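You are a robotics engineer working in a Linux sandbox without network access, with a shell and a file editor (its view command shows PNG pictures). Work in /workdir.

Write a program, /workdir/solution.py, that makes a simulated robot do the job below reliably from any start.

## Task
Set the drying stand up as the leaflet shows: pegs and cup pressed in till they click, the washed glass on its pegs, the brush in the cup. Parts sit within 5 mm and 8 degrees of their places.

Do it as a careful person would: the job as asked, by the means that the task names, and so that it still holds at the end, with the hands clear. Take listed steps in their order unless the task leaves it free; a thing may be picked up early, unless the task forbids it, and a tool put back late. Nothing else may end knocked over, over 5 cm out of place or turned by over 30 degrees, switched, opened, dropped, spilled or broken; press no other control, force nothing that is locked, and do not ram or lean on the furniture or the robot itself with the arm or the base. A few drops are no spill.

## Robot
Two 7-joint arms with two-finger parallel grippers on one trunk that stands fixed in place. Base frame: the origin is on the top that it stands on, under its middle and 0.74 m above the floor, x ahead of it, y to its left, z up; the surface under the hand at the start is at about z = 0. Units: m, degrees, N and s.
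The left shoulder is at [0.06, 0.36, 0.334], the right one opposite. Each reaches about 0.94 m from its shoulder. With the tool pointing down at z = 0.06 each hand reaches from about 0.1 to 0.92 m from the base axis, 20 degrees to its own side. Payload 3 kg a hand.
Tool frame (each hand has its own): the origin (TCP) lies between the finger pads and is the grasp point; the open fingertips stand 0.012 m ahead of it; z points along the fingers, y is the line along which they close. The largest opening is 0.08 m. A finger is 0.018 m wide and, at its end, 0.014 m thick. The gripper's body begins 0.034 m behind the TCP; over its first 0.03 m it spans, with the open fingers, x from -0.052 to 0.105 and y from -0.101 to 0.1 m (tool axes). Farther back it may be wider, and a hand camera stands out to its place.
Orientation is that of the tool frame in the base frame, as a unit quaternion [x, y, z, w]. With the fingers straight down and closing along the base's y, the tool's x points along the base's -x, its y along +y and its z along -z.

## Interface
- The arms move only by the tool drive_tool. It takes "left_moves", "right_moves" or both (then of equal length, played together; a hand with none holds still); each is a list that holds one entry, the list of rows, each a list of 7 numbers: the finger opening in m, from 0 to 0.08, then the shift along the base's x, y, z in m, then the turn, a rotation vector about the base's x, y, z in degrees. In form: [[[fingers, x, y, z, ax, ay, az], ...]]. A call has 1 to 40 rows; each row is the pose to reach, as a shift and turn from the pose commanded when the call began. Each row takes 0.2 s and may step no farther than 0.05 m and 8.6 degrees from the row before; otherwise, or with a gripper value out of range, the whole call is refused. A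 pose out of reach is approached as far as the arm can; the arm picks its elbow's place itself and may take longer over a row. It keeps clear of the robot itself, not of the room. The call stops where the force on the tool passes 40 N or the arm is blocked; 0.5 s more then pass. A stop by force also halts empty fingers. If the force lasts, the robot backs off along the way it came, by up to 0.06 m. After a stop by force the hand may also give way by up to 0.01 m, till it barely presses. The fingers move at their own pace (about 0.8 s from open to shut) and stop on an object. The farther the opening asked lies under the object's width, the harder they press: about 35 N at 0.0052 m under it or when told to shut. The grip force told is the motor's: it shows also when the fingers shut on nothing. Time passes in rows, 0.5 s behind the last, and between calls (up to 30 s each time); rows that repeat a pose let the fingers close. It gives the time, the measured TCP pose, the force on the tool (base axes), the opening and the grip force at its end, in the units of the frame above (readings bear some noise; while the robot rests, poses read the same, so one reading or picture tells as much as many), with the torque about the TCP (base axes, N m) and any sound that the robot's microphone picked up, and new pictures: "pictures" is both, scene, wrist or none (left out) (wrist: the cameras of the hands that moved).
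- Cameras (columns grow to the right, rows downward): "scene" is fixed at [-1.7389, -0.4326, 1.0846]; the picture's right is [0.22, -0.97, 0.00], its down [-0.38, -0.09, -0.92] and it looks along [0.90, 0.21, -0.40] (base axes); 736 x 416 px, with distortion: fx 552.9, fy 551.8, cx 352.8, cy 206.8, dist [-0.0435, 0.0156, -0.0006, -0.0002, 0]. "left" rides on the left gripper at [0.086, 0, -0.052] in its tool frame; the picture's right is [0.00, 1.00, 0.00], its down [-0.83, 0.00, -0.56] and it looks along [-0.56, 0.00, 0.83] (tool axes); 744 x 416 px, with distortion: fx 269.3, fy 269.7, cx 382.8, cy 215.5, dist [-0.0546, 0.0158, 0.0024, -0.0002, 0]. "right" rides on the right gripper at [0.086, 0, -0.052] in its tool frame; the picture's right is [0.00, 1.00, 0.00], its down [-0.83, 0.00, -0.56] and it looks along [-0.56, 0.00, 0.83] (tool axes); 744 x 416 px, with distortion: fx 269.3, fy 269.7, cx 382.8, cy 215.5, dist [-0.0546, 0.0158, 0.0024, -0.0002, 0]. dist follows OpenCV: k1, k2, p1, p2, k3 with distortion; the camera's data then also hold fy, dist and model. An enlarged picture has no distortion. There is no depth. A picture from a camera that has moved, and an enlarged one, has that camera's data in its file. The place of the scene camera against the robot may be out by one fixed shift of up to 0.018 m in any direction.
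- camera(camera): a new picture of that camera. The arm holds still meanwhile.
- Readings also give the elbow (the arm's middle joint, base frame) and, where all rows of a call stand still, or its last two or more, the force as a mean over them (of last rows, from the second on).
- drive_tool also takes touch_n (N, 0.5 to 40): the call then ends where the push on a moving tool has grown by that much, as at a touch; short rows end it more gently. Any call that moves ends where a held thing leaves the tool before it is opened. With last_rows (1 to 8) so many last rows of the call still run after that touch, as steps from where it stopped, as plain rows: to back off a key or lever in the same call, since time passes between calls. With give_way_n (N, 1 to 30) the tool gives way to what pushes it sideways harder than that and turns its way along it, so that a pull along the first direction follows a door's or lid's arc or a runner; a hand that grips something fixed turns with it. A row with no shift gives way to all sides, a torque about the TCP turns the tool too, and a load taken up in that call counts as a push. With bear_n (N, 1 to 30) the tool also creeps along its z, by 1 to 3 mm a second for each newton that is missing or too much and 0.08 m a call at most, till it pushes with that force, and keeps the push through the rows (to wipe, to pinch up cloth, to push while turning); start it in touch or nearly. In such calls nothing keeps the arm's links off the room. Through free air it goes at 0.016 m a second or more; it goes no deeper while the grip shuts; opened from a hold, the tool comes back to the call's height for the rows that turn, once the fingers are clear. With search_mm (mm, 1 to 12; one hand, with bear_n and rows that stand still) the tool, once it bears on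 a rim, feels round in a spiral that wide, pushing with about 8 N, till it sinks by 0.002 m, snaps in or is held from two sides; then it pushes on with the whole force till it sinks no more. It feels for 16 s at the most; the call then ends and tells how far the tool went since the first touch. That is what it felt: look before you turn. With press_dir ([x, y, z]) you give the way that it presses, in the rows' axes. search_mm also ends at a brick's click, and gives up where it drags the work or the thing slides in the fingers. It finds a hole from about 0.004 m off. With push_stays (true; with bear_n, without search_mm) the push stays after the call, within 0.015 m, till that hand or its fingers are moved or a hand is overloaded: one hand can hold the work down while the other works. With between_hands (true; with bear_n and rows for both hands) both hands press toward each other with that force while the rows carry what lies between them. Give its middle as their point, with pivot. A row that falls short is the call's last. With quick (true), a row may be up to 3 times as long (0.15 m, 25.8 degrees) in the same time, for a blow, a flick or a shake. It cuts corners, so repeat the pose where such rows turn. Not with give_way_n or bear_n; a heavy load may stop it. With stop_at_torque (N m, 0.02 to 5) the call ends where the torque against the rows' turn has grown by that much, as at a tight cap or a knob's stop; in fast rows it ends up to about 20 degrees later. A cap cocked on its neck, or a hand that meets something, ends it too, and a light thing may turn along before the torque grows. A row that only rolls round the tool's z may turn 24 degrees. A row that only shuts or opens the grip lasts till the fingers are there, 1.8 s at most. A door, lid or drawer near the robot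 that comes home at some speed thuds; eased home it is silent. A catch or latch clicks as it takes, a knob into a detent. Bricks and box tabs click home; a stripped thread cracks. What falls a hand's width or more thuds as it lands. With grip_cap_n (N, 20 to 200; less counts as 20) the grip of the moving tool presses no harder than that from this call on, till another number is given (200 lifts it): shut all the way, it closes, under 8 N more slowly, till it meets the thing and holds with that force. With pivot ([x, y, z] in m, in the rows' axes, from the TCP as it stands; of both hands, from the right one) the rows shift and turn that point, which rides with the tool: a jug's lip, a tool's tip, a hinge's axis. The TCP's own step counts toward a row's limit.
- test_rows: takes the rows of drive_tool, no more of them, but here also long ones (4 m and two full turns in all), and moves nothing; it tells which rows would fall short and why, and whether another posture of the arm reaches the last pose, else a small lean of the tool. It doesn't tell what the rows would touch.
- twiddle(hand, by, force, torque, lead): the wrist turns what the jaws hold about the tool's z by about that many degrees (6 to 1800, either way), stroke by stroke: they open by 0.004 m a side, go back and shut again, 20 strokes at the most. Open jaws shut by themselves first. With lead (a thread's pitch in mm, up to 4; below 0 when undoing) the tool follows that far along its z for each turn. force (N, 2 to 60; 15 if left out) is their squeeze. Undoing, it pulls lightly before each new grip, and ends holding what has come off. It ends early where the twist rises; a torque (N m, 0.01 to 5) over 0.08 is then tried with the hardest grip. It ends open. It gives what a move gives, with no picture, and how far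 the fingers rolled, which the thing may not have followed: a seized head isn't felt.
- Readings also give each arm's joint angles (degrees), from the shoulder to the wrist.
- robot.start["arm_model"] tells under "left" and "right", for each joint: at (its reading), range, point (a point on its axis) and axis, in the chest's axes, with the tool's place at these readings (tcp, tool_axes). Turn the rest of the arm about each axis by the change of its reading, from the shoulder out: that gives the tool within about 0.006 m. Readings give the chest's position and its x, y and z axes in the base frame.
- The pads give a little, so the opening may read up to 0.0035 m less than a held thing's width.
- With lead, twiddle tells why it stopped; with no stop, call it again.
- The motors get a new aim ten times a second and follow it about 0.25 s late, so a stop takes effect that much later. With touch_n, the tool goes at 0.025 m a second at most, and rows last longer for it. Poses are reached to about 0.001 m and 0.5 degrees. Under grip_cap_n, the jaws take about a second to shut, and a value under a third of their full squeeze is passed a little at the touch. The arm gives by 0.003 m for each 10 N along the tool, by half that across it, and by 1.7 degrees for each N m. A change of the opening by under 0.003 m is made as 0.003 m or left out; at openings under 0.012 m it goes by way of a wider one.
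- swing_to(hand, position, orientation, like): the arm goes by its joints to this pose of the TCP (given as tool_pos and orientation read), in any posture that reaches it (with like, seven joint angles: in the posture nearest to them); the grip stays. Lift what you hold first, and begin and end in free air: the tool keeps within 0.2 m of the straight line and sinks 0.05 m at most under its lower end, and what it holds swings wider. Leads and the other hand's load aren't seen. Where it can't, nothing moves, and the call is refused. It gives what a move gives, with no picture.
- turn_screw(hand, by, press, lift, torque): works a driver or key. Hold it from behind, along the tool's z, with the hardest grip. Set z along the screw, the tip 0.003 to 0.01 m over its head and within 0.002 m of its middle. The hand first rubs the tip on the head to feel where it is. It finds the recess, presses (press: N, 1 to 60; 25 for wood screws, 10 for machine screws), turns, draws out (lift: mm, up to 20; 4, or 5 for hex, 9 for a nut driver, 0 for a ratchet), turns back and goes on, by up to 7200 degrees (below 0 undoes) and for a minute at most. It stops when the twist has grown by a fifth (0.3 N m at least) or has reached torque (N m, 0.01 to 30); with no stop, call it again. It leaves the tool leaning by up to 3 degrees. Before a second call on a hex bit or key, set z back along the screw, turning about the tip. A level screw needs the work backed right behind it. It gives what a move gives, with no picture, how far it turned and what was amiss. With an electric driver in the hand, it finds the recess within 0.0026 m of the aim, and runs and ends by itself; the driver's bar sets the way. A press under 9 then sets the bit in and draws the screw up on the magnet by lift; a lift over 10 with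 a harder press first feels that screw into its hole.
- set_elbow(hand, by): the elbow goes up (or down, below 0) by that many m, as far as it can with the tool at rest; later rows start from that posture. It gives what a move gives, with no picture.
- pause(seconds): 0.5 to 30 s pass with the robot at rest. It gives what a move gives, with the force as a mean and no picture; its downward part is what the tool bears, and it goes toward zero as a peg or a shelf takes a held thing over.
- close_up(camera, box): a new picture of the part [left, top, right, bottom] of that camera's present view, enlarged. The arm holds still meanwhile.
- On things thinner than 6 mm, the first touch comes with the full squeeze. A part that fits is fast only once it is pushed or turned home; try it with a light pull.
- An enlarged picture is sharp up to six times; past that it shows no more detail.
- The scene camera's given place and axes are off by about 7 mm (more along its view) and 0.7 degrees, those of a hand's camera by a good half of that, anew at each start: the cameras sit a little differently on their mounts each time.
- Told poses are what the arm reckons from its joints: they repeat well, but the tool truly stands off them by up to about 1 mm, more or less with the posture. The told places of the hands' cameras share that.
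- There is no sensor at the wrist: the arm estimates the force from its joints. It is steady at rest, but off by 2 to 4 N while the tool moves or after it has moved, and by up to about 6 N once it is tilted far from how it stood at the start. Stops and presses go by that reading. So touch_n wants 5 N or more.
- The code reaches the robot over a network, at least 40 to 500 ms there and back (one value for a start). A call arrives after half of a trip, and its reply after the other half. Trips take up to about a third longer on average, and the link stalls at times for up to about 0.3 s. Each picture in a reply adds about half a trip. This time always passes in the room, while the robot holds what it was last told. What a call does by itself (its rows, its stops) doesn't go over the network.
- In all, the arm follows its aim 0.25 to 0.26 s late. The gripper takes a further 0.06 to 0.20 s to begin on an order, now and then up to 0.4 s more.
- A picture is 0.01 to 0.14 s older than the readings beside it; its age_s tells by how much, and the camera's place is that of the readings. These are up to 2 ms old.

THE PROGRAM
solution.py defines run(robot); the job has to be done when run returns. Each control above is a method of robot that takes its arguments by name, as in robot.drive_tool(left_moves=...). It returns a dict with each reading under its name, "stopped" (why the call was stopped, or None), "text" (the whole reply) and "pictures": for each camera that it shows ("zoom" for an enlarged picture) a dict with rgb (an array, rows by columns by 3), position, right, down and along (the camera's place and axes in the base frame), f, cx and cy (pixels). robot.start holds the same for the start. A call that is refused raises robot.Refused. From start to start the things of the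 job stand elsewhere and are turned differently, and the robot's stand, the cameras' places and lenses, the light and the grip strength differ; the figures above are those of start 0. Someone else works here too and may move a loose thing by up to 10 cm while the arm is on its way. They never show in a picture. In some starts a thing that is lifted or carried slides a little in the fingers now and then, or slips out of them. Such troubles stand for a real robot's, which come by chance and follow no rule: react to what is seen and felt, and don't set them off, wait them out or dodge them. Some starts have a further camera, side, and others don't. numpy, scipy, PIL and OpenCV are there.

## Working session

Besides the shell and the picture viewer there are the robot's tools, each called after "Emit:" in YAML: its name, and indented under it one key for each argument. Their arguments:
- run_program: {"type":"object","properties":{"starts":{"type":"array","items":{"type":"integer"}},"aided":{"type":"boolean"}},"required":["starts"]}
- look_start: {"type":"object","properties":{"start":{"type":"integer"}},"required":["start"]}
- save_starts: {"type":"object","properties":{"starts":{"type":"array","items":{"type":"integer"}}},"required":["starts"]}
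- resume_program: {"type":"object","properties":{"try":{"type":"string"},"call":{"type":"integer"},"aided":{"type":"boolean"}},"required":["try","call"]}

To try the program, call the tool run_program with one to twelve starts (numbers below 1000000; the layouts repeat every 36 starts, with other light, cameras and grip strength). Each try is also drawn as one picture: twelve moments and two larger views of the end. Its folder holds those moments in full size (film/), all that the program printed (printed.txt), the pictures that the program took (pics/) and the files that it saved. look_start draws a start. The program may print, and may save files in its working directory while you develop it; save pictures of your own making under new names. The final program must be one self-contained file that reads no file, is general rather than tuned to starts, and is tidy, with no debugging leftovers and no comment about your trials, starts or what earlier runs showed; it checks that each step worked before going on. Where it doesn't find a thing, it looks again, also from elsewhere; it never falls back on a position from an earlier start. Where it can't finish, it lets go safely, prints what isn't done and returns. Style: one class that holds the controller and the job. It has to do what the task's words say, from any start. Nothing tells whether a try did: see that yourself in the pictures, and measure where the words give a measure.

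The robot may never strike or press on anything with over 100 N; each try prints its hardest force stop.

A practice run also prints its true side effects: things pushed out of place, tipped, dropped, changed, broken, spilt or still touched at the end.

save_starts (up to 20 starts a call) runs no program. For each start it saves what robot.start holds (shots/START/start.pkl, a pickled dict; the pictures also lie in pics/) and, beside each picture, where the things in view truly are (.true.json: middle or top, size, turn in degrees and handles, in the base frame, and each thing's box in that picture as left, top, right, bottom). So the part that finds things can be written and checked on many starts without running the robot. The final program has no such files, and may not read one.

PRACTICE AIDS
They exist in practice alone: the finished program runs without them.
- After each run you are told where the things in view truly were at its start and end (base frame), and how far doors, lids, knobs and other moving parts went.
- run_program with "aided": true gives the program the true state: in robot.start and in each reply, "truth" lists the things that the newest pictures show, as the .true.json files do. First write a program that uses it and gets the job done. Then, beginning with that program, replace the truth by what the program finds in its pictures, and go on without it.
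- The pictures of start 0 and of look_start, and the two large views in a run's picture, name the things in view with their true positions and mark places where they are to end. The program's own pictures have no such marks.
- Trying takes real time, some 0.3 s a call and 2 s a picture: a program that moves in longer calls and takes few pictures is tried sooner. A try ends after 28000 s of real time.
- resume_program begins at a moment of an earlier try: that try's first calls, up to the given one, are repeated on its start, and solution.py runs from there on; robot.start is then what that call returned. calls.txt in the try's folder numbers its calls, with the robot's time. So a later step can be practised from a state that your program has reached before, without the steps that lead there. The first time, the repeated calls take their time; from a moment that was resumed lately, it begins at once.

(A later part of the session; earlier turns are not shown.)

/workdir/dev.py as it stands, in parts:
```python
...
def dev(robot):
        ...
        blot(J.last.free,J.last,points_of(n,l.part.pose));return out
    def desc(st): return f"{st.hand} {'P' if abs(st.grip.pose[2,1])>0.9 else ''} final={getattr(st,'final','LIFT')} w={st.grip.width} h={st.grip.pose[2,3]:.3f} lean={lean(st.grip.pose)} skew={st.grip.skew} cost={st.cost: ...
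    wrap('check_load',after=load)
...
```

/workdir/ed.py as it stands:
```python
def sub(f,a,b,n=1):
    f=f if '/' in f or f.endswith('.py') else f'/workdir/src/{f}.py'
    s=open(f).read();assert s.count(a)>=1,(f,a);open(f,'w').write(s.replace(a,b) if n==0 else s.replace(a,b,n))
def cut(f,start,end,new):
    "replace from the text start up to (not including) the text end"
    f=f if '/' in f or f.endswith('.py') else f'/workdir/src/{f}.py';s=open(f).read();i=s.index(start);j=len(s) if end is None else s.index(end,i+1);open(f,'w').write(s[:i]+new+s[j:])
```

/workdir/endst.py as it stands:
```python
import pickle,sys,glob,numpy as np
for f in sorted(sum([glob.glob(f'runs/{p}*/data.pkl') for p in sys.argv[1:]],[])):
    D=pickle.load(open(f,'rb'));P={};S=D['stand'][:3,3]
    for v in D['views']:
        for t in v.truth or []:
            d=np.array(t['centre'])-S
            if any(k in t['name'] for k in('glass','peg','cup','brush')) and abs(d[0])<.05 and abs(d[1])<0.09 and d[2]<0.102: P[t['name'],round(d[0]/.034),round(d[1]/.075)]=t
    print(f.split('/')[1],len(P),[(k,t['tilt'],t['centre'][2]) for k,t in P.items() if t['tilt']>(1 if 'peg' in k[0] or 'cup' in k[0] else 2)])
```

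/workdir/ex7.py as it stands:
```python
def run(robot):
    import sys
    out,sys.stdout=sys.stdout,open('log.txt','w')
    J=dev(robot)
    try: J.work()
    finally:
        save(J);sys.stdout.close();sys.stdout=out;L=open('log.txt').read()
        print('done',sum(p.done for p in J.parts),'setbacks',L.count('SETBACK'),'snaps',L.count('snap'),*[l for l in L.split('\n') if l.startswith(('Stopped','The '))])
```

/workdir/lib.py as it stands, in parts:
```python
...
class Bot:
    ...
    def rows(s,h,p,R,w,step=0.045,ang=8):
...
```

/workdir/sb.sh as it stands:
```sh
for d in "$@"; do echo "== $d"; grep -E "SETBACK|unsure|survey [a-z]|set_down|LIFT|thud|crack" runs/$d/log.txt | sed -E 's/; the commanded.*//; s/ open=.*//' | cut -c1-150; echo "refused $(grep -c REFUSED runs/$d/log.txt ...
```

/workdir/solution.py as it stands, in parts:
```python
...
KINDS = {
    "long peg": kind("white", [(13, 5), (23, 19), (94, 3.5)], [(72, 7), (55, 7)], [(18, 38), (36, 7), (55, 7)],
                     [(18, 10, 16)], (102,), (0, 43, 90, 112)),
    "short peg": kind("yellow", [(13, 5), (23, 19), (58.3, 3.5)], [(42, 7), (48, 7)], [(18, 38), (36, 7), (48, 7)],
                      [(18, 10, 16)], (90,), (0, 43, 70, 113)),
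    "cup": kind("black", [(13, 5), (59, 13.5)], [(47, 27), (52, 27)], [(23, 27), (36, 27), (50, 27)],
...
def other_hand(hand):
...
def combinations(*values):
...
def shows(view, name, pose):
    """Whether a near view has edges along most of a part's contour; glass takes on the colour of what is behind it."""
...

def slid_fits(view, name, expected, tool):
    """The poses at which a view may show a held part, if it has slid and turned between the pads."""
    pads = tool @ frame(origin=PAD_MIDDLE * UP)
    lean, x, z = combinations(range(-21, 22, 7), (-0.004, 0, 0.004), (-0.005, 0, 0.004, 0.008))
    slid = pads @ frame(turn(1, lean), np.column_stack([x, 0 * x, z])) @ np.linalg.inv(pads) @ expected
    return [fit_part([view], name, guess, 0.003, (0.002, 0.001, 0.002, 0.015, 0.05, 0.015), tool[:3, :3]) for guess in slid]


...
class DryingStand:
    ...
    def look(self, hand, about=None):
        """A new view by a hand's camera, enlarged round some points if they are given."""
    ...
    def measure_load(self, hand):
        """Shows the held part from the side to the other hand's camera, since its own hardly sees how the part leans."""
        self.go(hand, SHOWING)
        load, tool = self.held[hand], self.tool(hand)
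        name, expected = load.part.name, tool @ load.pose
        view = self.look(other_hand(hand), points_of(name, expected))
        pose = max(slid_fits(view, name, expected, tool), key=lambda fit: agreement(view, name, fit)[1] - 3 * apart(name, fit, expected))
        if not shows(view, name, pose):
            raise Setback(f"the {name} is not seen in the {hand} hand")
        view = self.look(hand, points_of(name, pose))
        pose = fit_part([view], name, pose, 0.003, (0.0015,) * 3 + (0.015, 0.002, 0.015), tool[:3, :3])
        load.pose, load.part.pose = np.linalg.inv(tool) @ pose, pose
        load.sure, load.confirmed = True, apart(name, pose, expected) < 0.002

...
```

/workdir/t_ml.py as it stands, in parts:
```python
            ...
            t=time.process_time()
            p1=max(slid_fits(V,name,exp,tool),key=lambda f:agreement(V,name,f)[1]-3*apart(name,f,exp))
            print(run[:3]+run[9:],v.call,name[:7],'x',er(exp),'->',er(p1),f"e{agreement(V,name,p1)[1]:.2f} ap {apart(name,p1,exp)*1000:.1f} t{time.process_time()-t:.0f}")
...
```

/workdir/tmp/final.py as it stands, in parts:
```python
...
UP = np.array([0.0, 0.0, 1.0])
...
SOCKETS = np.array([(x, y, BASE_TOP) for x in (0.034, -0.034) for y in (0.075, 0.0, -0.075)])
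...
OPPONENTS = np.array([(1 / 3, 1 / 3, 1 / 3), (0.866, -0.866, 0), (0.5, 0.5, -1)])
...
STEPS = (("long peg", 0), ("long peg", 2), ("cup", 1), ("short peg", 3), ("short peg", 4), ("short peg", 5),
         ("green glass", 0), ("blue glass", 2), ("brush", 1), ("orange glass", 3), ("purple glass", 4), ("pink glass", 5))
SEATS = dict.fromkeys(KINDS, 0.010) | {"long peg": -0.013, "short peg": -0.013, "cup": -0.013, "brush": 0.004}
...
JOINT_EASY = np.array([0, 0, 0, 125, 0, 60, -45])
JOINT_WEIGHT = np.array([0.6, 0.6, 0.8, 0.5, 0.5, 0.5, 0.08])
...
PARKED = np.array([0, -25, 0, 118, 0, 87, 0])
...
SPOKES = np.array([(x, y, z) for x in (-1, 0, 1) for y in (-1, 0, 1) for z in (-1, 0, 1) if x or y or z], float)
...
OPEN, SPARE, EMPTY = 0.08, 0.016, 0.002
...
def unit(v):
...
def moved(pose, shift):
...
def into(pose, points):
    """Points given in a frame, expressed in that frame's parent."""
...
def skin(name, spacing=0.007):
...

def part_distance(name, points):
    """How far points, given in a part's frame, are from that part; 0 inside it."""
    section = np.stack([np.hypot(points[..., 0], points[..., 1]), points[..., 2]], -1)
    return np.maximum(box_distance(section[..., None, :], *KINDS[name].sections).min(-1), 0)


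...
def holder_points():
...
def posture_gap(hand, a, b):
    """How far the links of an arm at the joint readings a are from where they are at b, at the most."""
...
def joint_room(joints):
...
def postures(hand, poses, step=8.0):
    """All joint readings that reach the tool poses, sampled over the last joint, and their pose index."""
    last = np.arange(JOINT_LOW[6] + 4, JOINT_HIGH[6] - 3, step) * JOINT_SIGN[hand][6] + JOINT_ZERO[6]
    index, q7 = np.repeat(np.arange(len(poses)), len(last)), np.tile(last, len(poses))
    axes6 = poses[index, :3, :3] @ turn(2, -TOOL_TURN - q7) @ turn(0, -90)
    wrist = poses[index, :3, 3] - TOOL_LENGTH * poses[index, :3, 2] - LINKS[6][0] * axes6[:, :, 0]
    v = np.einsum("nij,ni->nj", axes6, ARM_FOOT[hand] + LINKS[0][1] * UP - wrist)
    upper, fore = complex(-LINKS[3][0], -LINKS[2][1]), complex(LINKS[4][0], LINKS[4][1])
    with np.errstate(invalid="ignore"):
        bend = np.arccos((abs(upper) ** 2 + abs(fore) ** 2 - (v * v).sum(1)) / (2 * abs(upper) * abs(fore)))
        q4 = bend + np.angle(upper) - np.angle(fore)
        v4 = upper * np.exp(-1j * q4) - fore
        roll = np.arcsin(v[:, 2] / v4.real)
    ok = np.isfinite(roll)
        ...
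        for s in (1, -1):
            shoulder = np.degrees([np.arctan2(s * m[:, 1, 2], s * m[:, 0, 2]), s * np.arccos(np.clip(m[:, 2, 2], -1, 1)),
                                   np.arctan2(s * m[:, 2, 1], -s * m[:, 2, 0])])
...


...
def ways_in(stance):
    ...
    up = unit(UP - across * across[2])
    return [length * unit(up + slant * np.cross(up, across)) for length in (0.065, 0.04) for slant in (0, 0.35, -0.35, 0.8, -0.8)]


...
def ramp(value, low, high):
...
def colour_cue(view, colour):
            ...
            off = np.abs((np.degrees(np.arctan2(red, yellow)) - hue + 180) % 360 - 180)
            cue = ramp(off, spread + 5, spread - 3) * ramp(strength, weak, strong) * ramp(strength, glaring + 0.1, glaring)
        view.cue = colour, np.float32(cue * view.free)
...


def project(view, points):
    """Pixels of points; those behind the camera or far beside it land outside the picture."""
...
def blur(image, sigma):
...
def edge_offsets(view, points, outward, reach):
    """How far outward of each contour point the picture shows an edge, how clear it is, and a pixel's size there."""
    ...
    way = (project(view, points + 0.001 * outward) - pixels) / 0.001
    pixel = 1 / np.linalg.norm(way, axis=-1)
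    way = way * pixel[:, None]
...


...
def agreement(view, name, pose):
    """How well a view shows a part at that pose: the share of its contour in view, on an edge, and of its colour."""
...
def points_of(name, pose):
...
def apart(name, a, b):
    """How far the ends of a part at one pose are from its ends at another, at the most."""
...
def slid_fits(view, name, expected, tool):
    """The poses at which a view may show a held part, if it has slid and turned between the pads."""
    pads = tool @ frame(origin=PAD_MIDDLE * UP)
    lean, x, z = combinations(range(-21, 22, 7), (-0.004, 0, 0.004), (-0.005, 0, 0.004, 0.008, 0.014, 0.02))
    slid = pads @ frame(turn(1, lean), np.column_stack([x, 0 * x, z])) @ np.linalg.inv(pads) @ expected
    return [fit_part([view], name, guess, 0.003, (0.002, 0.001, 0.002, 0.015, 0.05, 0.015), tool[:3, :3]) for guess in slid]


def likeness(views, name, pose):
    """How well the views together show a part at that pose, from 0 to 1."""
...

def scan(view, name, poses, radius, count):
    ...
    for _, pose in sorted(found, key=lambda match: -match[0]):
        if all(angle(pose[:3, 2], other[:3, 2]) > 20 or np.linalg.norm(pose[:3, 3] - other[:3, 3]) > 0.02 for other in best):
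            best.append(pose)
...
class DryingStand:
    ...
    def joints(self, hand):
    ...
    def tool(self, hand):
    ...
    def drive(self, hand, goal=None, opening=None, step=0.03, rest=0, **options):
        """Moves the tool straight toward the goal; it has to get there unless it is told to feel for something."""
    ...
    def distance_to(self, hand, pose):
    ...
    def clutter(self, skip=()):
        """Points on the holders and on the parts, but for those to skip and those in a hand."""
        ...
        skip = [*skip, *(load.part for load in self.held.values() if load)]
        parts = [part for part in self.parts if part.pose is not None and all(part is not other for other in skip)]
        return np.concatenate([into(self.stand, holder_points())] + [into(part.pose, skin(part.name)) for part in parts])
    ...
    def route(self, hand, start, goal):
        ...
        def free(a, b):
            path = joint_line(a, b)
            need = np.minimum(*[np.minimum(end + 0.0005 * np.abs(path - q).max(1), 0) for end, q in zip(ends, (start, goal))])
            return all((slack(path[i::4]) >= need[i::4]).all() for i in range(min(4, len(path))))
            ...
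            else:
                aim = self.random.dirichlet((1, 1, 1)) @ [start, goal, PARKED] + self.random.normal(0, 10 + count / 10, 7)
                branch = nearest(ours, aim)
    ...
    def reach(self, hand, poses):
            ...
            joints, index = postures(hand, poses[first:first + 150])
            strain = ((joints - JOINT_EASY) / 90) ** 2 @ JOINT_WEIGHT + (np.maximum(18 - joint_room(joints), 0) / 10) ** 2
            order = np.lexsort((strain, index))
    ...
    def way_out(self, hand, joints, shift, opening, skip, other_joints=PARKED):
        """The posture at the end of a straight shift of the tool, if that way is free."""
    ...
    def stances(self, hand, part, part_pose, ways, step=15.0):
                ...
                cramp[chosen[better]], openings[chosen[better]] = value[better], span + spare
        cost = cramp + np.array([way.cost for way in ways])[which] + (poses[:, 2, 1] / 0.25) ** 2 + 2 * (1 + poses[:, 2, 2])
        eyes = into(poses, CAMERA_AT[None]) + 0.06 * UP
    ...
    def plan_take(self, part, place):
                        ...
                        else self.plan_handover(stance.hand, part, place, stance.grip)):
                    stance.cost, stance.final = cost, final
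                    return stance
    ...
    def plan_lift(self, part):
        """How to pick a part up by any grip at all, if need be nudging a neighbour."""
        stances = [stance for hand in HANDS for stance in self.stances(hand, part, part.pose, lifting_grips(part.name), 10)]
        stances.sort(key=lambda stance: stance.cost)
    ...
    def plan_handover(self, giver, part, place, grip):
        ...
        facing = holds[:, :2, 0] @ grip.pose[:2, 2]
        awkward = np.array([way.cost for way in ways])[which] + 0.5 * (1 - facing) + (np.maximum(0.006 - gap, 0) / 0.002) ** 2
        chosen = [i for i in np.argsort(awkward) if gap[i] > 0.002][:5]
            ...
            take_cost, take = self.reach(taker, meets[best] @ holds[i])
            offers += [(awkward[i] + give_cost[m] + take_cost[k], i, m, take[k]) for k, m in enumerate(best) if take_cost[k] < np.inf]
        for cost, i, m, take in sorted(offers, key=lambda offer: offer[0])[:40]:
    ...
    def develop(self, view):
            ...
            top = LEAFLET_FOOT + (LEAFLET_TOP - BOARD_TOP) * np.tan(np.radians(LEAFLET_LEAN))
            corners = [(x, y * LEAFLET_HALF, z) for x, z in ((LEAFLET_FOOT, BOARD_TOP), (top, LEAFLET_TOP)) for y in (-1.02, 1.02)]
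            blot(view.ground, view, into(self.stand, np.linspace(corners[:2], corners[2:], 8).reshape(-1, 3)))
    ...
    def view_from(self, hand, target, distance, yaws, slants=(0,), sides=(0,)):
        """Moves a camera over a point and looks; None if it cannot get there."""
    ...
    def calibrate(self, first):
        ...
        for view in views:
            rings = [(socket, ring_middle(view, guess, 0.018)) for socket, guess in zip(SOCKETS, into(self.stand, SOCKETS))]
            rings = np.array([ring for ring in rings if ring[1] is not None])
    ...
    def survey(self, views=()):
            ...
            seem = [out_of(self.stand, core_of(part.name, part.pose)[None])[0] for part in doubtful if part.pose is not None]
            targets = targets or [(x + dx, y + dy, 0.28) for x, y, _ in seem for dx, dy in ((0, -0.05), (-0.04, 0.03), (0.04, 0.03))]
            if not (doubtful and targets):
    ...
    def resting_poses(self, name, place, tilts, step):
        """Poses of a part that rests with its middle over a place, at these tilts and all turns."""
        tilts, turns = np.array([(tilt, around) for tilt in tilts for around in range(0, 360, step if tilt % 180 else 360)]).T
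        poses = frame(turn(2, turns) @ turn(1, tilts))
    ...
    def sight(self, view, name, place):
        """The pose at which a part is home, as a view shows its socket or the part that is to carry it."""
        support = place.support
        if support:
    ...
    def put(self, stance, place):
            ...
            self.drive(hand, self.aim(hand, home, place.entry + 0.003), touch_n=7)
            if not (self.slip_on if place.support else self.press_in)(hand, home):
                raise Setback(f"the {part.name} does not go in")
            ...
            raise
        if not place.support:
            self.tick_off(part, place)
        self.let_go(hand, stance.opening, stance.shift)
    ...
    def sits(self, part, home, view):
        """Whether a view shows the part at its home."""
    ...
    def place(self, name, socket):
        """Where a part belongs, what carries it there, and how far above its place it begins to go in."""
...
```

```bash
cd /workdir && cp -r src src_027 && cat > tmp/e5.py <<'E'
import glob,ast
F={f[4]:f for f in glob.glob('src/*.py')}
# key -> text before which the line breaks, with the indent of the continuation; or whole new lines
N={
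'b79':['         ("green glass", 0), ("blue glass", 2), ("brush", 1),','         ("orange glass", 3), ("purple glass", 4), ("pink glass", 5))'],
'c146':['            shoulder = np.degrees([np.arctan2(s * m[:, 1, 2], s * m[:, 0, 2]),','                                   s * np.arccos(np.clip(m[:, 2, 2], -1, 1)),'],
'c288':('for length in',12),
'd35':['            tint = np.log((blur(np.float32(view.rgb), 0.8) + 3) / (behind + 3.0))','            _, red, yellow = (tint @ OPPONENTS.T).transpose(2, 0, 1)'],
'd46':['            cue = ramp(off, spread + 5, spread - 3) * ramp(strength, weak, strong)','            cue = cue * ramp(strength, glaring + 0.1, glaring)'],
'd106':['    padded = cv2.copyMakeBorder(plan, *[half] * 4, cv2.BORDER_REPLICATE)','    match = cv2.matchTemplate(padded, pattern, cv2.TM_CCOEFF_NORMED)'],
'd245':['                edges = edge_offsets(view, points, outward, near)','                rows.append(np.column_stack([*edges, outward, np.cross(points - middle, outward)]))'],
'd268':['    edged = clear / (1 + (offset / np.maximum(0.0006, pixel)) ** 4)','    return np.array([seen.sum() / shown.sum(), edged.mean(), inside.mean()])'],
'd292':('for guess in',12),
'd323':('for other in',15),
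'e86':['            there = self.distance_to(hand, self.tried[-1][1]) < 0.005','            if there and posture_gap(hand, self.joints(hand), joints) < 0.07:'],
'e116':['        skins = [into(part.pose, skin(part.name)) for part in parts]','        return np.concatenate([into(self.stand, holder_points())] + skins)'],
'e173':('for end, q in',32),
'e189':['                aim = self.random.dirichlet((1, 1, 1)) @ [start, goal, PARKED]','                aim += self.random.normal(0, 10 + count / 10, 7)'],
'e191':['                stride = aim - branch[-1]','                tip = branch[-1] + stride * min(1, self.random.choice((12, 25, 50)) / np.abs(stride).max())'],
'e211':['            strain = ((joints - JOINT_EASY) / 90) ** 2 @ JOINT_WEIGHT','            strain += (np.maximum(18 - joint_room(joints), 0) / 10) ** 2'],
'e254':['        cost = cramp + np.array([way.cost for way in ways])[which]','        cost += (poses[:, 2, 1] / 0.25) ** 2 + 2 * (1 + poses[:, 2, 2])'],
'e257':['        in_the_way = cKDTree(self.clutter([part])).query(sight, distance_upper_bound=0.012)[0]','        cost += 2 * (in_the_way.min(-1, initial=1) < 0.012)'],
'e276':('part_distance(',34),
'e308':('for stance in self',19),
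'e348':['        awkward = np.array([way.cost for way in ways])[which] + 0.5 * (1 - facing)','        awkward += (np.maximum(0.006 - gap, 0) / 0.002) ** 2'],
'e351':('-side *',12),
'e362':('for k, m in',23),
'e366':['            away = self.way_out(giver, give[m], -0.09 * gives[:3, 2], grip.width + SPARE, part, take)','            if over is not None and away is not None:'],
'f11':['            pixels = project(lens, (about[:, None] + 0.012 * unit(SPOKES)).reshape(-1, 3))','            size = np.array(lens.rgb.shape[1::-1])'],
'f36':('for x, z in',23),
'f67':('for socket, guess',21),
'f96':['        """Looks for the parts whose place is in doubt, by turns where they seem to be and all over the workplace."""'],
'f100':('for part in',20),
'f101':('for x, y, _',34),
'f107':['                yaws, sides = np.arange(-60, 61, 20), np.arange(0, 360, 45)','                views.append(self.view_from(hand, target, distance, yaws, (0, 8, 16), sides))'],
'f124':('for around in',33),
'f130':['        """The likeness and pose of a part near a guess: on the ground and upright, as far as the views allow."""'],
'f168':('/ np.linalg',21),
'f174':['        """Gives parts of one kind the poses at which the views show them best; those seen well and twice are sure."""'],
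'f186':('for other in',20),
'f213':['            near = other.sure and np.linalg.norm((other.pose - part.pose)[:2, 3]) < 0.24','            if near and other is not part and not other.done:'],
'g16':['                       key=lambda fit: slide_merit(view, name, fit, expected) + 0.05 * (fit is pose))'],
'g24':['        """Shows the held part from the side to the other hand\'s camera, since its own hardly sees how it leans."""'],
'g29':['        pose = max(slid_fits(view, name, expected, tool), key=lambda fit: slide_merit(view, name, fit, expected))'],
'g143':['        support = place.support','        about = points_of(support.name, support.pose) if support else into(self.stand, SOCKETS[[place.socket]])'],
'g152':['            rise = stance.pose[2, 3] + place.rise - self.tool(hand)[2, 3]','            self.drive(hand, moved(self.tool(hand), rise * UP), touch_n=20)'],
'g158':['        aslant = (-60, -20, 20, 60), (30,), (90, 135, 225, 270)','        if not (seen or self.sits(part, home, self.view_from(hand, home[:3, 3], 0.22, *aslant))):'],
'g198':['        """Picks up the loose part of that kind that is easiest to put in, or else to move to a better spot."""'],
}
for k,f in F.items():
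    L=open(f).read().split('\n');out=[]
    for i,l in enumerate(L,1):
        n=N.get(f'{k}{i}')
        if n is None: out.append(l)
        elif isinstance(n,list): assert len(l)>120;out+=n
        else: j=l.index(n[0]);out+=[l[:j].rstrip(),' '*n[1]+l[j:]]
    open(f,'w').write('\n'.join(out))
from ed import *
sub('d_vis','def likeness(','''def slide_merit(view, name, pose, expected):
    """How well a view shows a held part at that pose, less something for how far it would have slid."""
    return agreement(view, name, pose)[1] - 3 * apart(name, pose, expected)


def likeness(''')
sub('e_class','stance.cost, stance.final = cost, final','stance.cost = cost')
sub('g_job','(self.slip_on if place.support else','(self.slip_on if support else')
sub('g_job','''        if not place.support:
            self.tick_off''','''        if not support:
            self.tick_off''')
s=open('dev.py').read().replace("final={getattr(st,'final','LIFT')} ","");open('dev.py','w').write(s)
E
PYTHONPATH=. python tmp/e5.py; cat src/[a-h]_*.py > tmp/final.py; awk 'length>120' tmp/final.py; python -c "import ast;ast.parse(open('tmp/final.py').read())"; wc -l tmp/final.py; sed -n 18,24p tmp/final.py; grep -n -B3 -A2 "^def unit\|^class Setback\|^def make_view" tmp/final.py | cut -c1-80; cat ksim.py | head -12; export OPENBLAS_NUM_THREADS=1; timeout 500 python ksim.py 3 2>&1 | tail -3 | cut -c1-200
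```

```text
1728 tmp/final.py

HANDS = ("left", "right")
UP = np.array([0.0, 0.0, 1.0])

# The workplace, in the stand's frame: origin on the table under the middle of the base.
BOARD_TOP, BASE_TOP = 0.011, 0.031
BOARD = ((-0.15, -0.36, -0.1), (0.37, 0.36, BOARD_TOP))
156-CAMERA_LEAN = 34.3
157-
158-
159:def unit(v):
160-    return v / np.maximum(np.linalg.norm(v, axis=-1, keepdims=True), 1e-12)
161-
--
460-    return [grid.ravel() for grid in np.meshgrid(*values, indexing="ij")]
461-
462-
463:def make_view(picture, hand):
464-    """A picture with its camera model; the pose is corrected later by the c
465-    axes = np.column_stack([picture["right"], picture["down"], picture["alon
--
799-    return best
800-
801-
802:class Setback(Exception):
803-    """A step did not work out and has to be tried anew."""
804-
"kinematic run of the job loop with true poses"
import offl,os,traceback
from offl import *
from state import setq
class Refused(Exception): pass
class Fake:
    Refused=Refused
    def __init__(s): s.n=0;s.width=None
    def reply(s): s.n+=1;s.J.now=dict(s.J.now,stopped=None,text='heard: snap');return s.J.now
    def pause(s,**k): return s.reply()
    def swing_to(s,hand,like,**k): s.swings+=1;setq(s.J,hand,np.array(like));return s.reply()
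    def drive_tool(s,**k):
3 -1 None 90s 95sw lon lLIFT4 H (9s 7sw); lon lPLIFT6 H (2s 9sw); cup rLIFT7 S lLIFT4 H (17s 16sw); sho rLIFT3 H (9s 7sw); sho rLIFT8 H (3s 11sw); sho rPLIFT3 S lLIFT3 H (14s 15sw); gre rLIFT2 (7s 7sw
```

```bash
cd /workdir && cat src/[a-g]_*.py dev.py ex7.py > solution.py && python -c "import ast;ast.parse(open('solution.py').read())"
```

```text
(no output)
```

Emit:
run_program:
  starts: [33,31,69,52]
  aided: true

```text
start 33: the program ran to its end; ended at 727 s after 374 calls; force stops 0; side effects: none; picture: runs/028_start33/film.png
truly, at the start (base frame, m): green glass downstem middle [0.448, -0.161, 0.057], turned 81.0 degrees; blue glass mouth tube middle [0.27, -0.248, 0.054], turned -40.0 degrees; orange glass bowl middle [0.294, -0.151, 0.035], turned -90.0 degrees; pink glass bowl middle [0.239, -0.177, 0.034], turned 47.0 degrees; red stem brush middle [0.275, -0.088, 0.075], turned -90.0 degrees; long white peg middle [0.293, 0.35, 0.024], turned -150.0 degrees; short yellow peg middle [0.353, 0.537, 0.019], turned -130.0 degrees; short yellow peg middle [0.484, 0.011, 0.03], turned -63.0 degrees; short yellow peg middle [0.4, 0.32, 0.03], turned -174.0 degrees; black brush cup middle [0.486, 0.161, 0.024], turned -180.0 degrees; drying stand leaflet middle [0.622, 0.102, 0.144], turned -90.0 degrees; blue work board middle [0.465, 0.102, 0.021], turned -90.0 degrees; slate drying base middle [0.355, 0.102, 0.021], turned -90.0 degrees
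truly, at the end (base frame, m): green glass downstem middle [0.388, 0.176, 0.087], turned 127.0 degrees; blue glass mouth tube middle [0.388, 0.027, 0.084], turned -40.0 degrees; orange glass bowl middle [0.319, 0.176, 0.065], turned -1.0 degrees; purple glass reducer middle [0.32, 0.102, 0.066], turned 139.0 degrees; pink glass bowl middle [0.319, 0.027, 0.064], turned -133.0 degrees; red stem brush middle [0.388, 0.101, 0.099], turned -46.0 degrees; long white peg middle [0.388, 0.176, 0.066], turned -149.0 degrees; long white peg middle [0.388, 0.026, 0.066], turned 38.0 degrees; short yellow peg middle [0.32, 0.101, 0.048], turned 14.0 degrees; short yellow peg middle [0.32, 0.026, 0.048], turned -162.0 degrees; black brush cup middle [0.388, 0.101, 0.048], turned 12.0 degrees
done 12 setbacks 5 snaps 6

start 31: the program ran to its end; ended at 634 s after 325 calls; force stops 0; side effects: none; picture: runs/028_start31/film.png
truly, at the start (base frame, m): green glass downstem middle [0.224, -0.352, 0.057], turned 74.0 degrees; blue glass mouth tube middle [0.324, -0.161, 0.054], turned -59.0 degrees; orange glass bowl middle [0.56, -0.259, 0.035], turned 122.0 degrees; purple glass reducer middle [0.525, -0.315, 0.036], turned 39.0 degrees; pink glass bowl middle [0.218, -0.156, 0.034], turned 42.0 degrees; red stem brush middle [0.275, -0.188, 0.075], turned -90.0 degrees; long white peg middle [0.479, 0.373, 0.017], turned 52.0 degrees; long white peg middle [0.2, 0.176, 0.019], turned -85.0 degrees; short yellow peg middle [0.419, 0.288, 0.03], turned 21.0 degrees; short yellow peg middle [0.428, 0.161, 0.03], turned -147.0 degrees; short yellow peg middle [0.237, 0.324, 0.025], turned -139.0 degrees; black brush cup middle [0.162, -0.031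, 0.013], turned 8.0 degrees; drying stand leaflet middle [0.622, 0.002, 0.144], turned -90.0 degrees; blue work board middle [0.465, 0.002, 0.021], turned -90.0 degrees; slate drying base middle [0.355, 0.002, 0.021], turned -90.0 degrees
truly, at the end (base frame, m): green glass downstem middle [0.39, 0.077, 0.087], turned 73.0 degrees; blue glass mouth tube middle [0.389, -0.072, 0.084], turned -58.0 degrees; orange glass bowl middle [0.321, 0.077, 0.065], turned 106.0 degrees; purple glass reducer middle [0.321, 0.001, 0.066], turned -22.0 degrees; pink glass bowl middle [0.321, -0.073, 0.064], turned -154.0 degrees; red stem brush middle [0.388, 0.001, 0.099], turned -61.0 degrees; long white peg middle [0.389, -0.073, 0.066], turned -7.0 degrees; long white peg middle [0.389, 0.077, 0.066], turned 134.0 degrees; short yellow peg middle [0.321, 0.002, 0.047], turned 135.0 degrees; short yellow peg middle [0.321, 0.077, 0.047], turned 0.0 degrees; short yellow peg middle [0.321, -0.073, 0.048], turned -32.0 degrees; black brush cup middle [0.389, 0.002, 0.048], turned -92.0 degrees
done 12 setbacks 0 snaps 6

start 69: the program ran to its end; ended at 597 s after 328 calls; force stops 0; side effects: none; picture: runs/028_start69/film.png
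truly, at the start (base frame, m): green glass downstem middle [0.448, -0.161, 0.057], turned 81.0 degrees; blue glass mouth tube middle [0.27, -0.248, 0.054], turned -40.0 degrees; orange glass bowl middle [0.294, -0.151, 0.035], turned -90.0 degrees; purple glass reducer middle [0.388, -0.048, 0.036], turned -131.0 degrees; pink glass bowl middle [0.239, -0.177, 0.034], turned 47.0 degrees; red stem brush middle [0.275, -0.088, 0.075], turned -90.0 degrees; long white peg middle [0.251, 0.225, 0.024], turned 112.0 degrees; long white peg middle [0.293, 0.35, 0.024], turned -150.0 degrees; short yellow peg middle [0.353, 0.536, 0.019], turned -130.0 degrees; short yellow peg middle [0.484, 0.011, 0.03], turned -63.0 degrees; short yellow peg middle [0.4, 0.32, 0.03], turned -174.0 degrees; black brush cup middle [0.486, 0.161, 0.024], turned -180.0 degrees; drying stand leaflet middle [0.622, 0.102, 0.144], turned -90.0 degrees; blue work board middle [0.465, 0.102, 0.021], turned -90.0 degrees; slate drying base middle [0.355, 0.102, 0.021], turned -90.0 degrees
truly, at the end (base frame, m): green glass downstem middle [0.388, 0.177, 0.087], turned 127.0 degrees; blue glass mouth tube middle [0.389, 0.027, 0.084], turned -40.0 degrees; orange glass bowl middle [0.32, 0.177, 0.065], turned 0.0 degrees; purple glass reducer middle [0.321, 0.102, 0.066], turned 139.0 degrees; pink glass bowl middle [0.321, 0.027, 0.064], turned -148.0 degrees; red stem brush middle [0.389, 0.101, 0.099], turned -46.0 degrees; long white peg middle [0.389, 0.177, 0.066], turned -155.0 degrees; long white peg middle [0.389, 0.027, 0.066], turned 37.0 degrees; short yellow peg middle [0.321, 0.177, 0.047], turned 122.0 degrees; short yellow peg middle [0.321, 0.102, 0.047], turned 14.0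 degrees; short yellow peg middle [0.321, 0.027, 0.048], turned 74.0 degrees; black brush cup middle [0.389, 0.102, 0.048], turned 13.0 degrees
done 12 setbacks 0 snaps 6

start 52: the program ran to its end; ended at 592 s after 316 calls; force stops 0; side effects: none; picture: runs/028_start52/film.png
truly, at the start (base frame, m): green glass downstem middle [0.396, -0.214, 0.057], turned -169.0 degrees; blue glass mouth tube middle [0.216, -0.262, 0.054], turned 35.0 degrees; orange glass bowl middle [0.532, -0.289, 0.035], turned 95.0 degrees; purple glass reducer middle [0.481, -0.26, 0.036], turned 169.0 degrees; pink glass bowl middle [0.32, -0.227, 0.034], turned 59.0 degrees; red stem brush middle [0.275, -0.188, 0.075], turned -90.0 degrees; long white peg middle [0.26, 0.197, 0.032], turned -69.0 degrees; long white peg middle [0.366, 0.289, 0.031], turned 5.0 degrees; short yellow peg middle [0.398, 0.354, 0.03], turned 69.0 degrees; short yellow peg middle [0.444, 0.214, 0.03], turned 161.0 degrees; short yellow peg middle [0.229, 0.124, 0.03], turned -26.0 degrees; black brush cup middle [0.363, 0.151, 0.024], turned 17.0 degrees; drying stand leaflet middle [0.622, 0.002, 0.144], turned -90.0 degrees; blue work board middle [0.465, 0.002, 0.021], turned -90.0 degrees; slate drying base middle [0.355, 0.002, 0.021], turned -90.0 degrees
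truly, at the end (base frame, m): green glass downstem middle [0.388, 0.076, 0.087], turned -110.0 degrees; blue glass mouth tube middle [0.388, -0.074, 0.084], turned 97.0 degrees; orange glass bowl middle [0.32, 0.076, 0.065], turned 51.0 degrees; purple glass reducer middle [0.32, 0.001, 0.066], turned 110.0 degrees; pink glass bowl middle [0.321, -0.074, 0.063], turned -2.0 degrees; red stem brush middle [0.389, 0.001, 0.099], turned -60.0 degrees; long white peg middle [0.388, 0.076, 0.066], turned -166.0 degrees; long white peg middle [0.388, -0.074, 0.066], turned -75.0 degrees; short yellow peg middle [0.32, 0.001, 0.047], turned 14.0 degrees; short yellow peg middle [0.32, -0.074, 0.047], turned 90.0 degrees; short yellow peg middle [0.32, 0.076, 0.047], turned 151.0 degrees; black brush cup middle [0.388, 0.001, 0.048], turned 29.0 degrees
done 12 setbacks 1 snaps 6
```

```bash
cd /workdir && bash sb.sh $(ls runs | grep ^028) 2>&1 | cut -c1-140 | head -50; python endst.py 028
```

```text
== 028_start31
[31]   locate long peg unsure [0.41]
[31]   locate orange glass unsure [0.67]
refused 1
== 028_start33
[206]  SETBACK the short peg seems to have slid in the left hand
[213]  SETBACK the short peg is not seen in the left hand
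[216]  SETBACK the short peg is not seen in the left hand
[219]  SETBACK the short peg is not seen in the left hand
[222]  SETBACK the short peg is not seen in the left hand
[223] set_down 
refused 3
== 028_start52
[184]  SETBACK the short peg seems to have slid in the left hand
refused 0
== 028_start69
refused 0
028_start31 12 []
028_start33 12 []
028_start52 12 []
028_start69 12 []
```

```bash
cd /workdir && grep -E "^\[(19[0-9]|2[0-4][0-9])\]" runs/028_start33/log.txt | cut -c1-190; python viz2.py 028_start33:199,206,213,216
```

```text
[192]   sits True e0.98 apart 0.3 err [-0.6  0.1 -0.9] tilt 0.2/0
[192] step ===== short peg 5 cpu 74 real 755
[192] take left  w=0.007 h=0.044 lean=60 skew=0 cost=5.2 open=0.023 shift=[-0. -0. 65.] at [402.1 290.9  29.4]
[197] close_on left e0.94 err [-0.7 -0.2 -0.5] tilt 89.3/90
[201] put left cost 2.3
[206]  SETBACK the short peg seems to have slid in the left hand
[213]  SETBACK the short peg is not seen in the left hand
[216]  SETBACK the short peg is not seen in the left hand
[219]  SETBACK the short peg is not seen in the left hand
[222]  SETBACK the short peg is not seen in the left hand
[223] set_down 
[231] doubt short peg
[231] survey 
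[237]   survey 
[237] take left  w=0.007 h=0.045 lean=-15 skew=0 cost=0.7 open=0.023 shift=[ 0.  0. 65.] at [380.1 539.8   3.1]
[240] close_on left e0.91 err [-0.8  0.2 -0.3] tilt 43.9/43
[244] put left cost 0.5
[248]   check_load left e0.93 err [-0.1 -0.1  0.4] tilt 0.2/0 foot [10.5 -0.1 44. ] axis [-14.7   0.1 -55.4]
[248]   sight [-1.  -0.5  0. ] axis [0. 0.]
```

View /workdir/tmp/v.png

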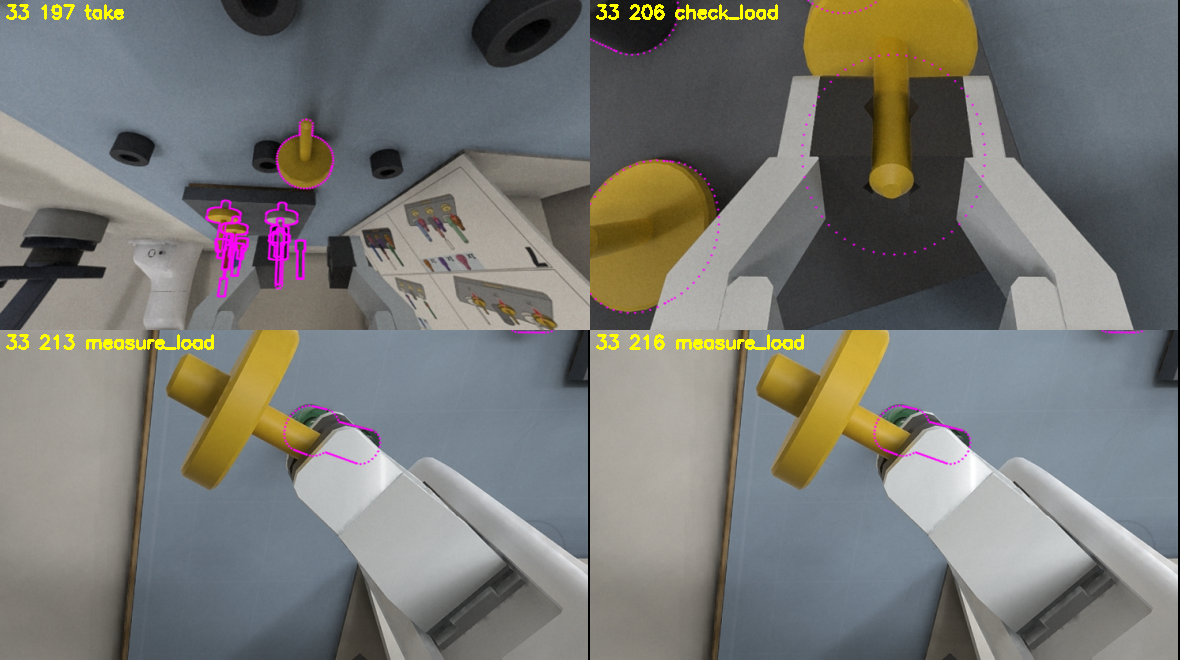

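```bash
cd /workdir && cat > tmp/e6.py <<'E'
from ed import *
sub('d_vis','def slid_fits(view, name, expected, tool):','def slid_fits(view, name, expected, tool, most=21):')
sub('d_vis','if it has slid and turned between the pads.','if it has slid between the pads and turned that far at most.')
sub('d_vis','    lean, x, z = combinations(range(-21, 22, 7), (-0.004, 0, 0.004), (-0.005, 0, 0.004, 0.008, 0.014, 0.02))','    lean, x, z = combinations(range(-most, most + 1, 7), (-0.004, 0, 0.004), (-0.005, 0, 0.004, 0.008, 0.014, 0.02))')
sub('g_job','''        view = self.look(other_hand(hand), points_of(name, expected))
        pose = max(slid_fits(view, name, expected, tool), key=lambda fit: slide_merit(view, name, fit, expected))
        if not shows(view, name, pose):
            raise''','''        for most, about in ((21, points_of(name, expected)), (91, tool[:3, 3] + KINDS[name].length * unit(SPOKES))):
            view = self.look(other_hand(hand), about)
            fits = slid_fits(view, name, expected, tool, most)
            pose = max(fits, key=lambda fit: slide_merit(view, name, fit, expected))
            if shows(view, name, pose):
                break
        else:
            raise''')
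E
PYTHONPATH=. python tmp/e6.py; awk 'length>120' src/*.py; sed -e 's/slid_fits(V,name,exp,tool)/slid_fits(V,name,exp,tool,91)/' t_ml.py > t_ml2.py; OPENBLAS_NUM_THREADS=1 python t_ml2.py 028_start33 028_start52 027_start31 027_start34 | cut -c1-100; cat src/[a-g]_*.py dev.py ex7.py > solution.py
```

```text
02833 213 short p x 14.8/1 -> 0.9/1 e0.90 ap 38.8 t12
02833 216 short p x 14.7/1 -> 1.0/0 e0.92 ap 38.7 t12
02833 219 short p x 14.7/1 -> 1.0/0 e0.92 ap 38.7 t12
02833 222 short p x 14.7/1 -> 1.0/0 e0.92 ap 38.7 t13
02852 191 short p x 2.3/0 -> 1.3/0 e0.87 ap 1.2 t11
02731 83 long pe x 3.7/0 -> 1.0/0 e0.86 ap 6.1 t11
02731 197 short p x 3.5/1 -> 0.2/1 e0.83 ap 4.3 t9
02731 274 brush x 18.7/0 -> 1.3/0 e0.68 ap 19.2 t10
02731 282 brush x 6.4/0 -> 1.3/0 e0.69 ap 7.5 t10
02734 331 purple  x 1.4/0 -> 1.1/0 e0.87 ap 1.2 t8
```

Emit:
run_program:
  starts: [33]
  aided: true

```text
start 33: the program ran to its end; ended at 702 s after 363 calls; force stops 0; side effects: none; picture: runs/029_start33/film.png
truly, at the start (base frame, m): green glass downstem middle [0.448, -0.161, 0.057], turned 81.0 degrees; blue glass mouth tube middle [0.27, -0.248, 0.054], turned -40.0 degrees; orange glass bowl middle [0.294, -0.151, 0.035], turned -90.0 degrees; pink glass bowl middle [0.239, -0.177, 0.034], turned 47.0 degrees; red stem brush middle [0.275, -0.088, 0.075], turned -90.0 degrees; long white peg middle [0.293, 0.35, 0.024], turned -150.0 degrees; short yellow peg middle [0.353, 0.537, 0.019], turned -130.0 degrees; short yellow peg middle [0.484, 0.011, 0.03], turned -63.0 degrees; short yellow peg middle [0.4, 0.32, 0.03], turned -174.0 degrees; black brush cup middle [0.486, 0.161, 0.024], turned -180.0 degrees; drying stand leaflet middle [0.622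, 0.102, 0.144], turned -90.0 degrees; blue work board middle [0.465, 0.102, 0.021], turned -90.0 degrees; slate drying base middle [0.355, 0.102, 0.021], turned -90.0 degrees
truly, at the end (base frame, m): green glass downstem middle [0.388, 0.177, 0.087], turned 127.0 degrees; blue glass mouth tube middle [0.389, 0.026, 0.084], turned -40.0 degrees; orange glass bowl middle [0.32, 0.178, 0.065], turned -15.0 degrees; purple glass reducer middle [0.32, 0.103, 0.066], turned 139.0 degrees; pink glass bowl middle [0.321, 0.028, 0.063], turned -147.0 degrees; red stem brush middle [0.389, 0.102, 0.099], turned -30.0 degrees; long white peg middle [0.389, 0.177, 0.066], turned -151.0 degrees; long white peg middle [0.388, 0.027, 0.066], turned 37.0 degrees; short yellow peg middle [0.321, 0.103, 0.048], turned 14.0 degrees; short yellow peg middle [0.32, 0.027, 0.047], turned -68.0 degrees; black brush cup middle [0.389, 0.102, 0.048], turned 15.0 degrees
done 12 setbacks 2 snaps 6
```

```bash
cd /workdir && awk '/===== short peg 5/,/===== green/' runs/029_start33/log.txt | sed -E 's/; the commanded.*//' | cut -c1-170; bash sb.sh 029_start33; python endst.py 029
```

```text
[192] step ===== short peg 5 cpu 81 real 791
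[192] take left  w=0.007 h=0.044 lean=60 skew=0 cost=5.1 open=0.023 shift=[-0. -0. 65.] at [402.1 290.9  29.3]
[197] close_on left e0.94 err [-0.8 -0.3 -0.5] tilt 89.3/90
[201] put left cost 2.3
   [203] swing left [] [377.  310.3 183. ] F [0.4, 0.2, 0.7] w 0.0 22.0 heard: thud | stopped (left hand): the held thing left the tool
[203]  SETBACK the left arm was stopped: stopped (left hand): the held thing left the tool
[204] doubt short peg
[204] survey 
[210]   survey 
[210] take right  w=0.038 h=0.016 lean=-105 skew=0 cost=6.6 open=0.054 shift=[-7.9  2.8 64.5] at [363.2 256.3  27. ]
[215] close_on right e0.96 err [-0.7 -0.2  0.2] tilt 79.0/79
[219] hand_over 
[222]   check_load right e0.97 err [0.3 0.3 0.2] tilt 75.0/75 foot [17.4  0.4  2.4] axis [-55.3  -0.   14.8]
[227] close_on left e0.91 err [-0.5 -0.2 -0.1] tilt 75.0/75
[232] put left cost 0.3
[238]   check_load left e0.97 err [-0.2 -1.2  1.1] tilt 0.1/0 foot [ 0.3 -0.8 44.6] axis [  0.    0.  -57.3]
[238]   sight [-0.   0.1  0. ] axis [0. 0.]
[240]   check_load left e0.95 err [-0.7 -0.6  1.1] tilt 0.1/0 foot [ 0.6 -0.3 44.6] axis [ -0.    0.  -57.3]
   [242] drive left [30, 4] [320.2  26.8  59.2] F [-1.3, 0.9, -2.5] w 0.0063 28.2 the left tool went since the first touch: [-0.0008, 0.0002, -0.012] | heard: snap | it s
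[245]   sits True e0.98 apart 0.7 err [-0.3  0.7 -1. ] tilt 0.3/0
[245] step ===== green glass 0 cpu 89 real 972
== 029_start33
[135]  SETBACK the short peg has left the left hand
   [203] swing left [] [377.  310.3 183. ] F [0.4, 0.2, 0.7] w 0.0 22.0 heard: thud | stopped (left hand): the held thing left the tool
[203]  SETBACK the left arm was stopped: stopped (left hand): the held thing left the tool
refused 2
029_start33 12 []
```

```bash
cd /workdir && for r in 027 028 029; do python lg.py ${r}_start33 198-205 | cut -c1-135; done; python lg.py 029_start33 130-135 | cut -c1-135; grep -E "^\[(12[0-9]|13[0-5])\]" runs/029_start33/log.txt | cut -c1-150; grep -A1 "===== short peg 5" runs/028_start69/log.txt | cut -c1-150; grep -h "take .*w=0.007" runs/02[1-9]*/log.txt | grep -o "h=0.0[0-9]* lean=-\?[0-9]*" | awk '{print $2}' | sort | uniq -c | tr '\n' ' '
```

```text
198 drive l [23.   0.9  0.  -1. ]  [398.4 334.   96.6] F [-0.7, 1.8, 0.6] w 0.0228 0.1 [ -21    0   19  161   63   33 -144] 
199 drive l [ 23.   -0.6   0.1 -64.2] 7 [396.9 333.7  33.1] F [-1.0, 1.4, 1.6] w 0.0228 0.1 [ -21   15   20  156   76   25 -159] 
200 drive l [0. 0. 0. 0.]  [396.9 333.8  33.1] F [-1.0, 1.3, 1.6] w 0.006 27.6 [ -21   15   20  156   76   25 -159] 
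201 drive l [ 0.   0.9  0.3 64.3]  [397.6 334.5  97.3] F [-0.8, 0.7, -0.3] w 0.006 28.1 [ -21    0   19  162   63   33 -144] 
202 swing l   [397.2 333.6 196.9] F [-0.5, 0.5, 0.7] w 0.006 27.8 [ -22  -22   17  164   49   50 -127] 
203 swing l   [390.7 254.  192.2] F [0.0, -0.4, 0.7] w 0.006 28.1 [  6 -19  22 162 -30  43 -80] 
204 swing l   [316.8  28.1 221.1] F [1.7, -0.3, 0.6] w 0.006 27.6 [  32  -17   29  161 -108   34  -34] 
205 swing l   [317.   28.5 121.1] F [1.1, 1.0, 2.0] w 0.006 28.0 [  32    6   32  158 -122   53  -18] 
198 drive l [23.   0.5  0.5 -0.6]  [397.9 334.3  97.4] F [1.1, 1.2, 0.6] w 0.0228 0.0 [ -23    0   21  162   64   33 -144] 
199 drive l [ 23.   -0.1  -0.3 -65.1] 7 [397.1 334.2  31.8] F [0.3, -0.1, 1.6] w 0.0228 0.1 [ -22   16   22  156   75   24 -159] 
200 drive l [0. 0. 0. 0.]  [397.1 334.1  31.7] F [0.1, -0.1, 1.6] w 0.006 27.8 [ -22   16   22  156   75   24 -159] 
201 drive l [ 0.   0.7 -0.1 65.6]  [397.8 334.   97. ] F [0.1, 0.8, 0.0] w 0.006 28.6 [ -22    0   21  162   64   33 -144] 
202 swing l   [397.7 334.1 197.4] F [0.5, 0.5, 0.6] w 0.0063 27.6 [ -23  -22   18  163   50   50 -128] 
203 swing l   [390.8 254.8 192.3] F [-0.1, -0.3, 0.9] w 0.0063 28.4 [  4 -20  24 162 -29  42 -81] 
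204 swing l   [318.1  27.8 221.4] F [1.7, -0.7, -0.2] w 0.0063 28.1 [  33  -17   28  161 -108   35  -34] 
205 swing l   [318.3  27.9 121.3] F [1.3, -0.1, 1.6] w 0.0063 27.5 [  33    6   30  158 -122   52  -18] 
198 drive l [23.   0.4  0.3 -0.3]  [397.4 333.7  97.4] F [-0.2, 1.1, 1.5] w 0.0228 0.2 [ -22    0   21  162   64   33 -145] 
199 drive l [ 23.    0.3   0.3 -65.2] 7 [397.5 334.5  32.4] F [-1.3, 1.2, 1.4] w 0.0228 0.1 [ -22   16   21  156   74   25 -158] 
200 drive l [0. 0. 0. 0.]  [397.5 334.5  32.4] F [-1.2, 1.2, 1.4] w 0.006 27.2 [ -22   16   21  156   74   25 -158] 
201 drive l [ 0.   0.2 -0.5 64.8]  [397.2 334.5  96.8] F [0.0, 0.4, -1.0] w 0.006 27.9 [ -22    0   20  162   64   33 -144] 
202 swing l   [397.4 334.3 196.5] F [0.1, 1.0, 0.7] w 0.006 27.7 [ -23  -22   18  164   50   50 -127] 
203 swing l   [377.  310.3 183. ] F [0.4, 0.2, 0.7] w 0.0 22.0 [ -10  -23   18  165   21   43 -112] stopped (left hand): the held thing
204 pause None
205 swing l   [396.6 252.8 188.3] F [0.0, 1.5, 0.4] w 0.0 22.3 [ -8  -2  18 143  18  71  19] 
130 swing l   [344.4 543.3  87.2] F [0.2, 1.1, 1.6] w 0.0537 0.0 [-15   2 -16 161 -34  27 -39] 
131 camera left
132 drive l [54.   0.3  0.2 -0.9]  [344.2 543.2  85.7] F [0.3, 0.8, 1.0] w 0.0537 0.0 [-15   2 -16 162 -34  26 -39] 
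133 drive l [ 54.    0.5   0.3 -64.4] 7 [345.2 543.9  21.7] F [-0.6, 0.9, 0.6] w 0.0537 0.0 [-18  17 -16 158 -44  14 -30] 
134 drive l [0. 0. 0. 0.]  [345.  543.9  21.7] F [-0.7, 0.6, 0.6] w 0.0366 28.1 [-18  17 -16 158 -44  14 -30] 
135 drive l [ 0.  -0.3 -0.4 64.6]  [344.6 543.6  69. ] F [-0.1, 0.0, 0.1] w 0.0 15.7 [-20   6 -13 161 -36  22 -37] stopped in row 5 (le
[120]   check_load right e0.98 err [-0.4  0.5  0.3] tilt 0.1/0 foot [24.5  0.5 43.7] axis [-28.7  -0.1 -49.6]
[120]   sight [-0.3  0.4  0. ] axis [0. 0.]
[122]   check_load right e0.96 err [-0.6  0.5  0.3] tilt 0.2/0 foot [24.2  0.4 43.5] axis [-28.6  -0.1 -49.6]
[127]   sits True e0.86 apart 0.4 err [-1.   0.7 -0.3] tilt 0.6/0
[127] step ===== short peg 3 cpu 61 real 577
[127] take left  w=0.038 h=0.019 lean=-75 skew=0 cost=3.1 open=0.054 shift=[ 0.  0. 65.] at [329.8 555.5  19.4]
[131] close_on left e0.91 err [-0.3 -0.2 -0.6] tilt 90.1/90
[135]  SETBACK the short peg has left the left hand
[191] step ===== short peg 5 cpu 72 real 724
[191] take left  w=0.007 h=0.044 lean=60 skew=0 cost=5.2 open=0.023 shift=[-0. -0. 65.] at [403.2 291.2  29.5]
     10 lean=-15       3 lean=-30      20 lean=-45       1 lean=-75      10 lean=-90       6 lean=0       1 lean=15      11 lean=60 
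```

```bash
cd /workdir && rm -rf src_029 && cp -r src src_029 && cat src/[a-h]_*.py > solution.py && cp solution.py final_v1.py && python -c "import ast;ast.parse(open('solution.py').read())" && grep -n "open(\|pickle\|truth\|print(" solution.py; tail -5 solution.py
```

```text
1715:        print(f"The {hand} arm could not be parked.")
1726:            print(f"Stopped, as {setback}. Not in place: {', '.join(name for name, _ in left)}.")
            self.clear_hand(hand)


def run(robot):
    DryingStand(robot).work()
```

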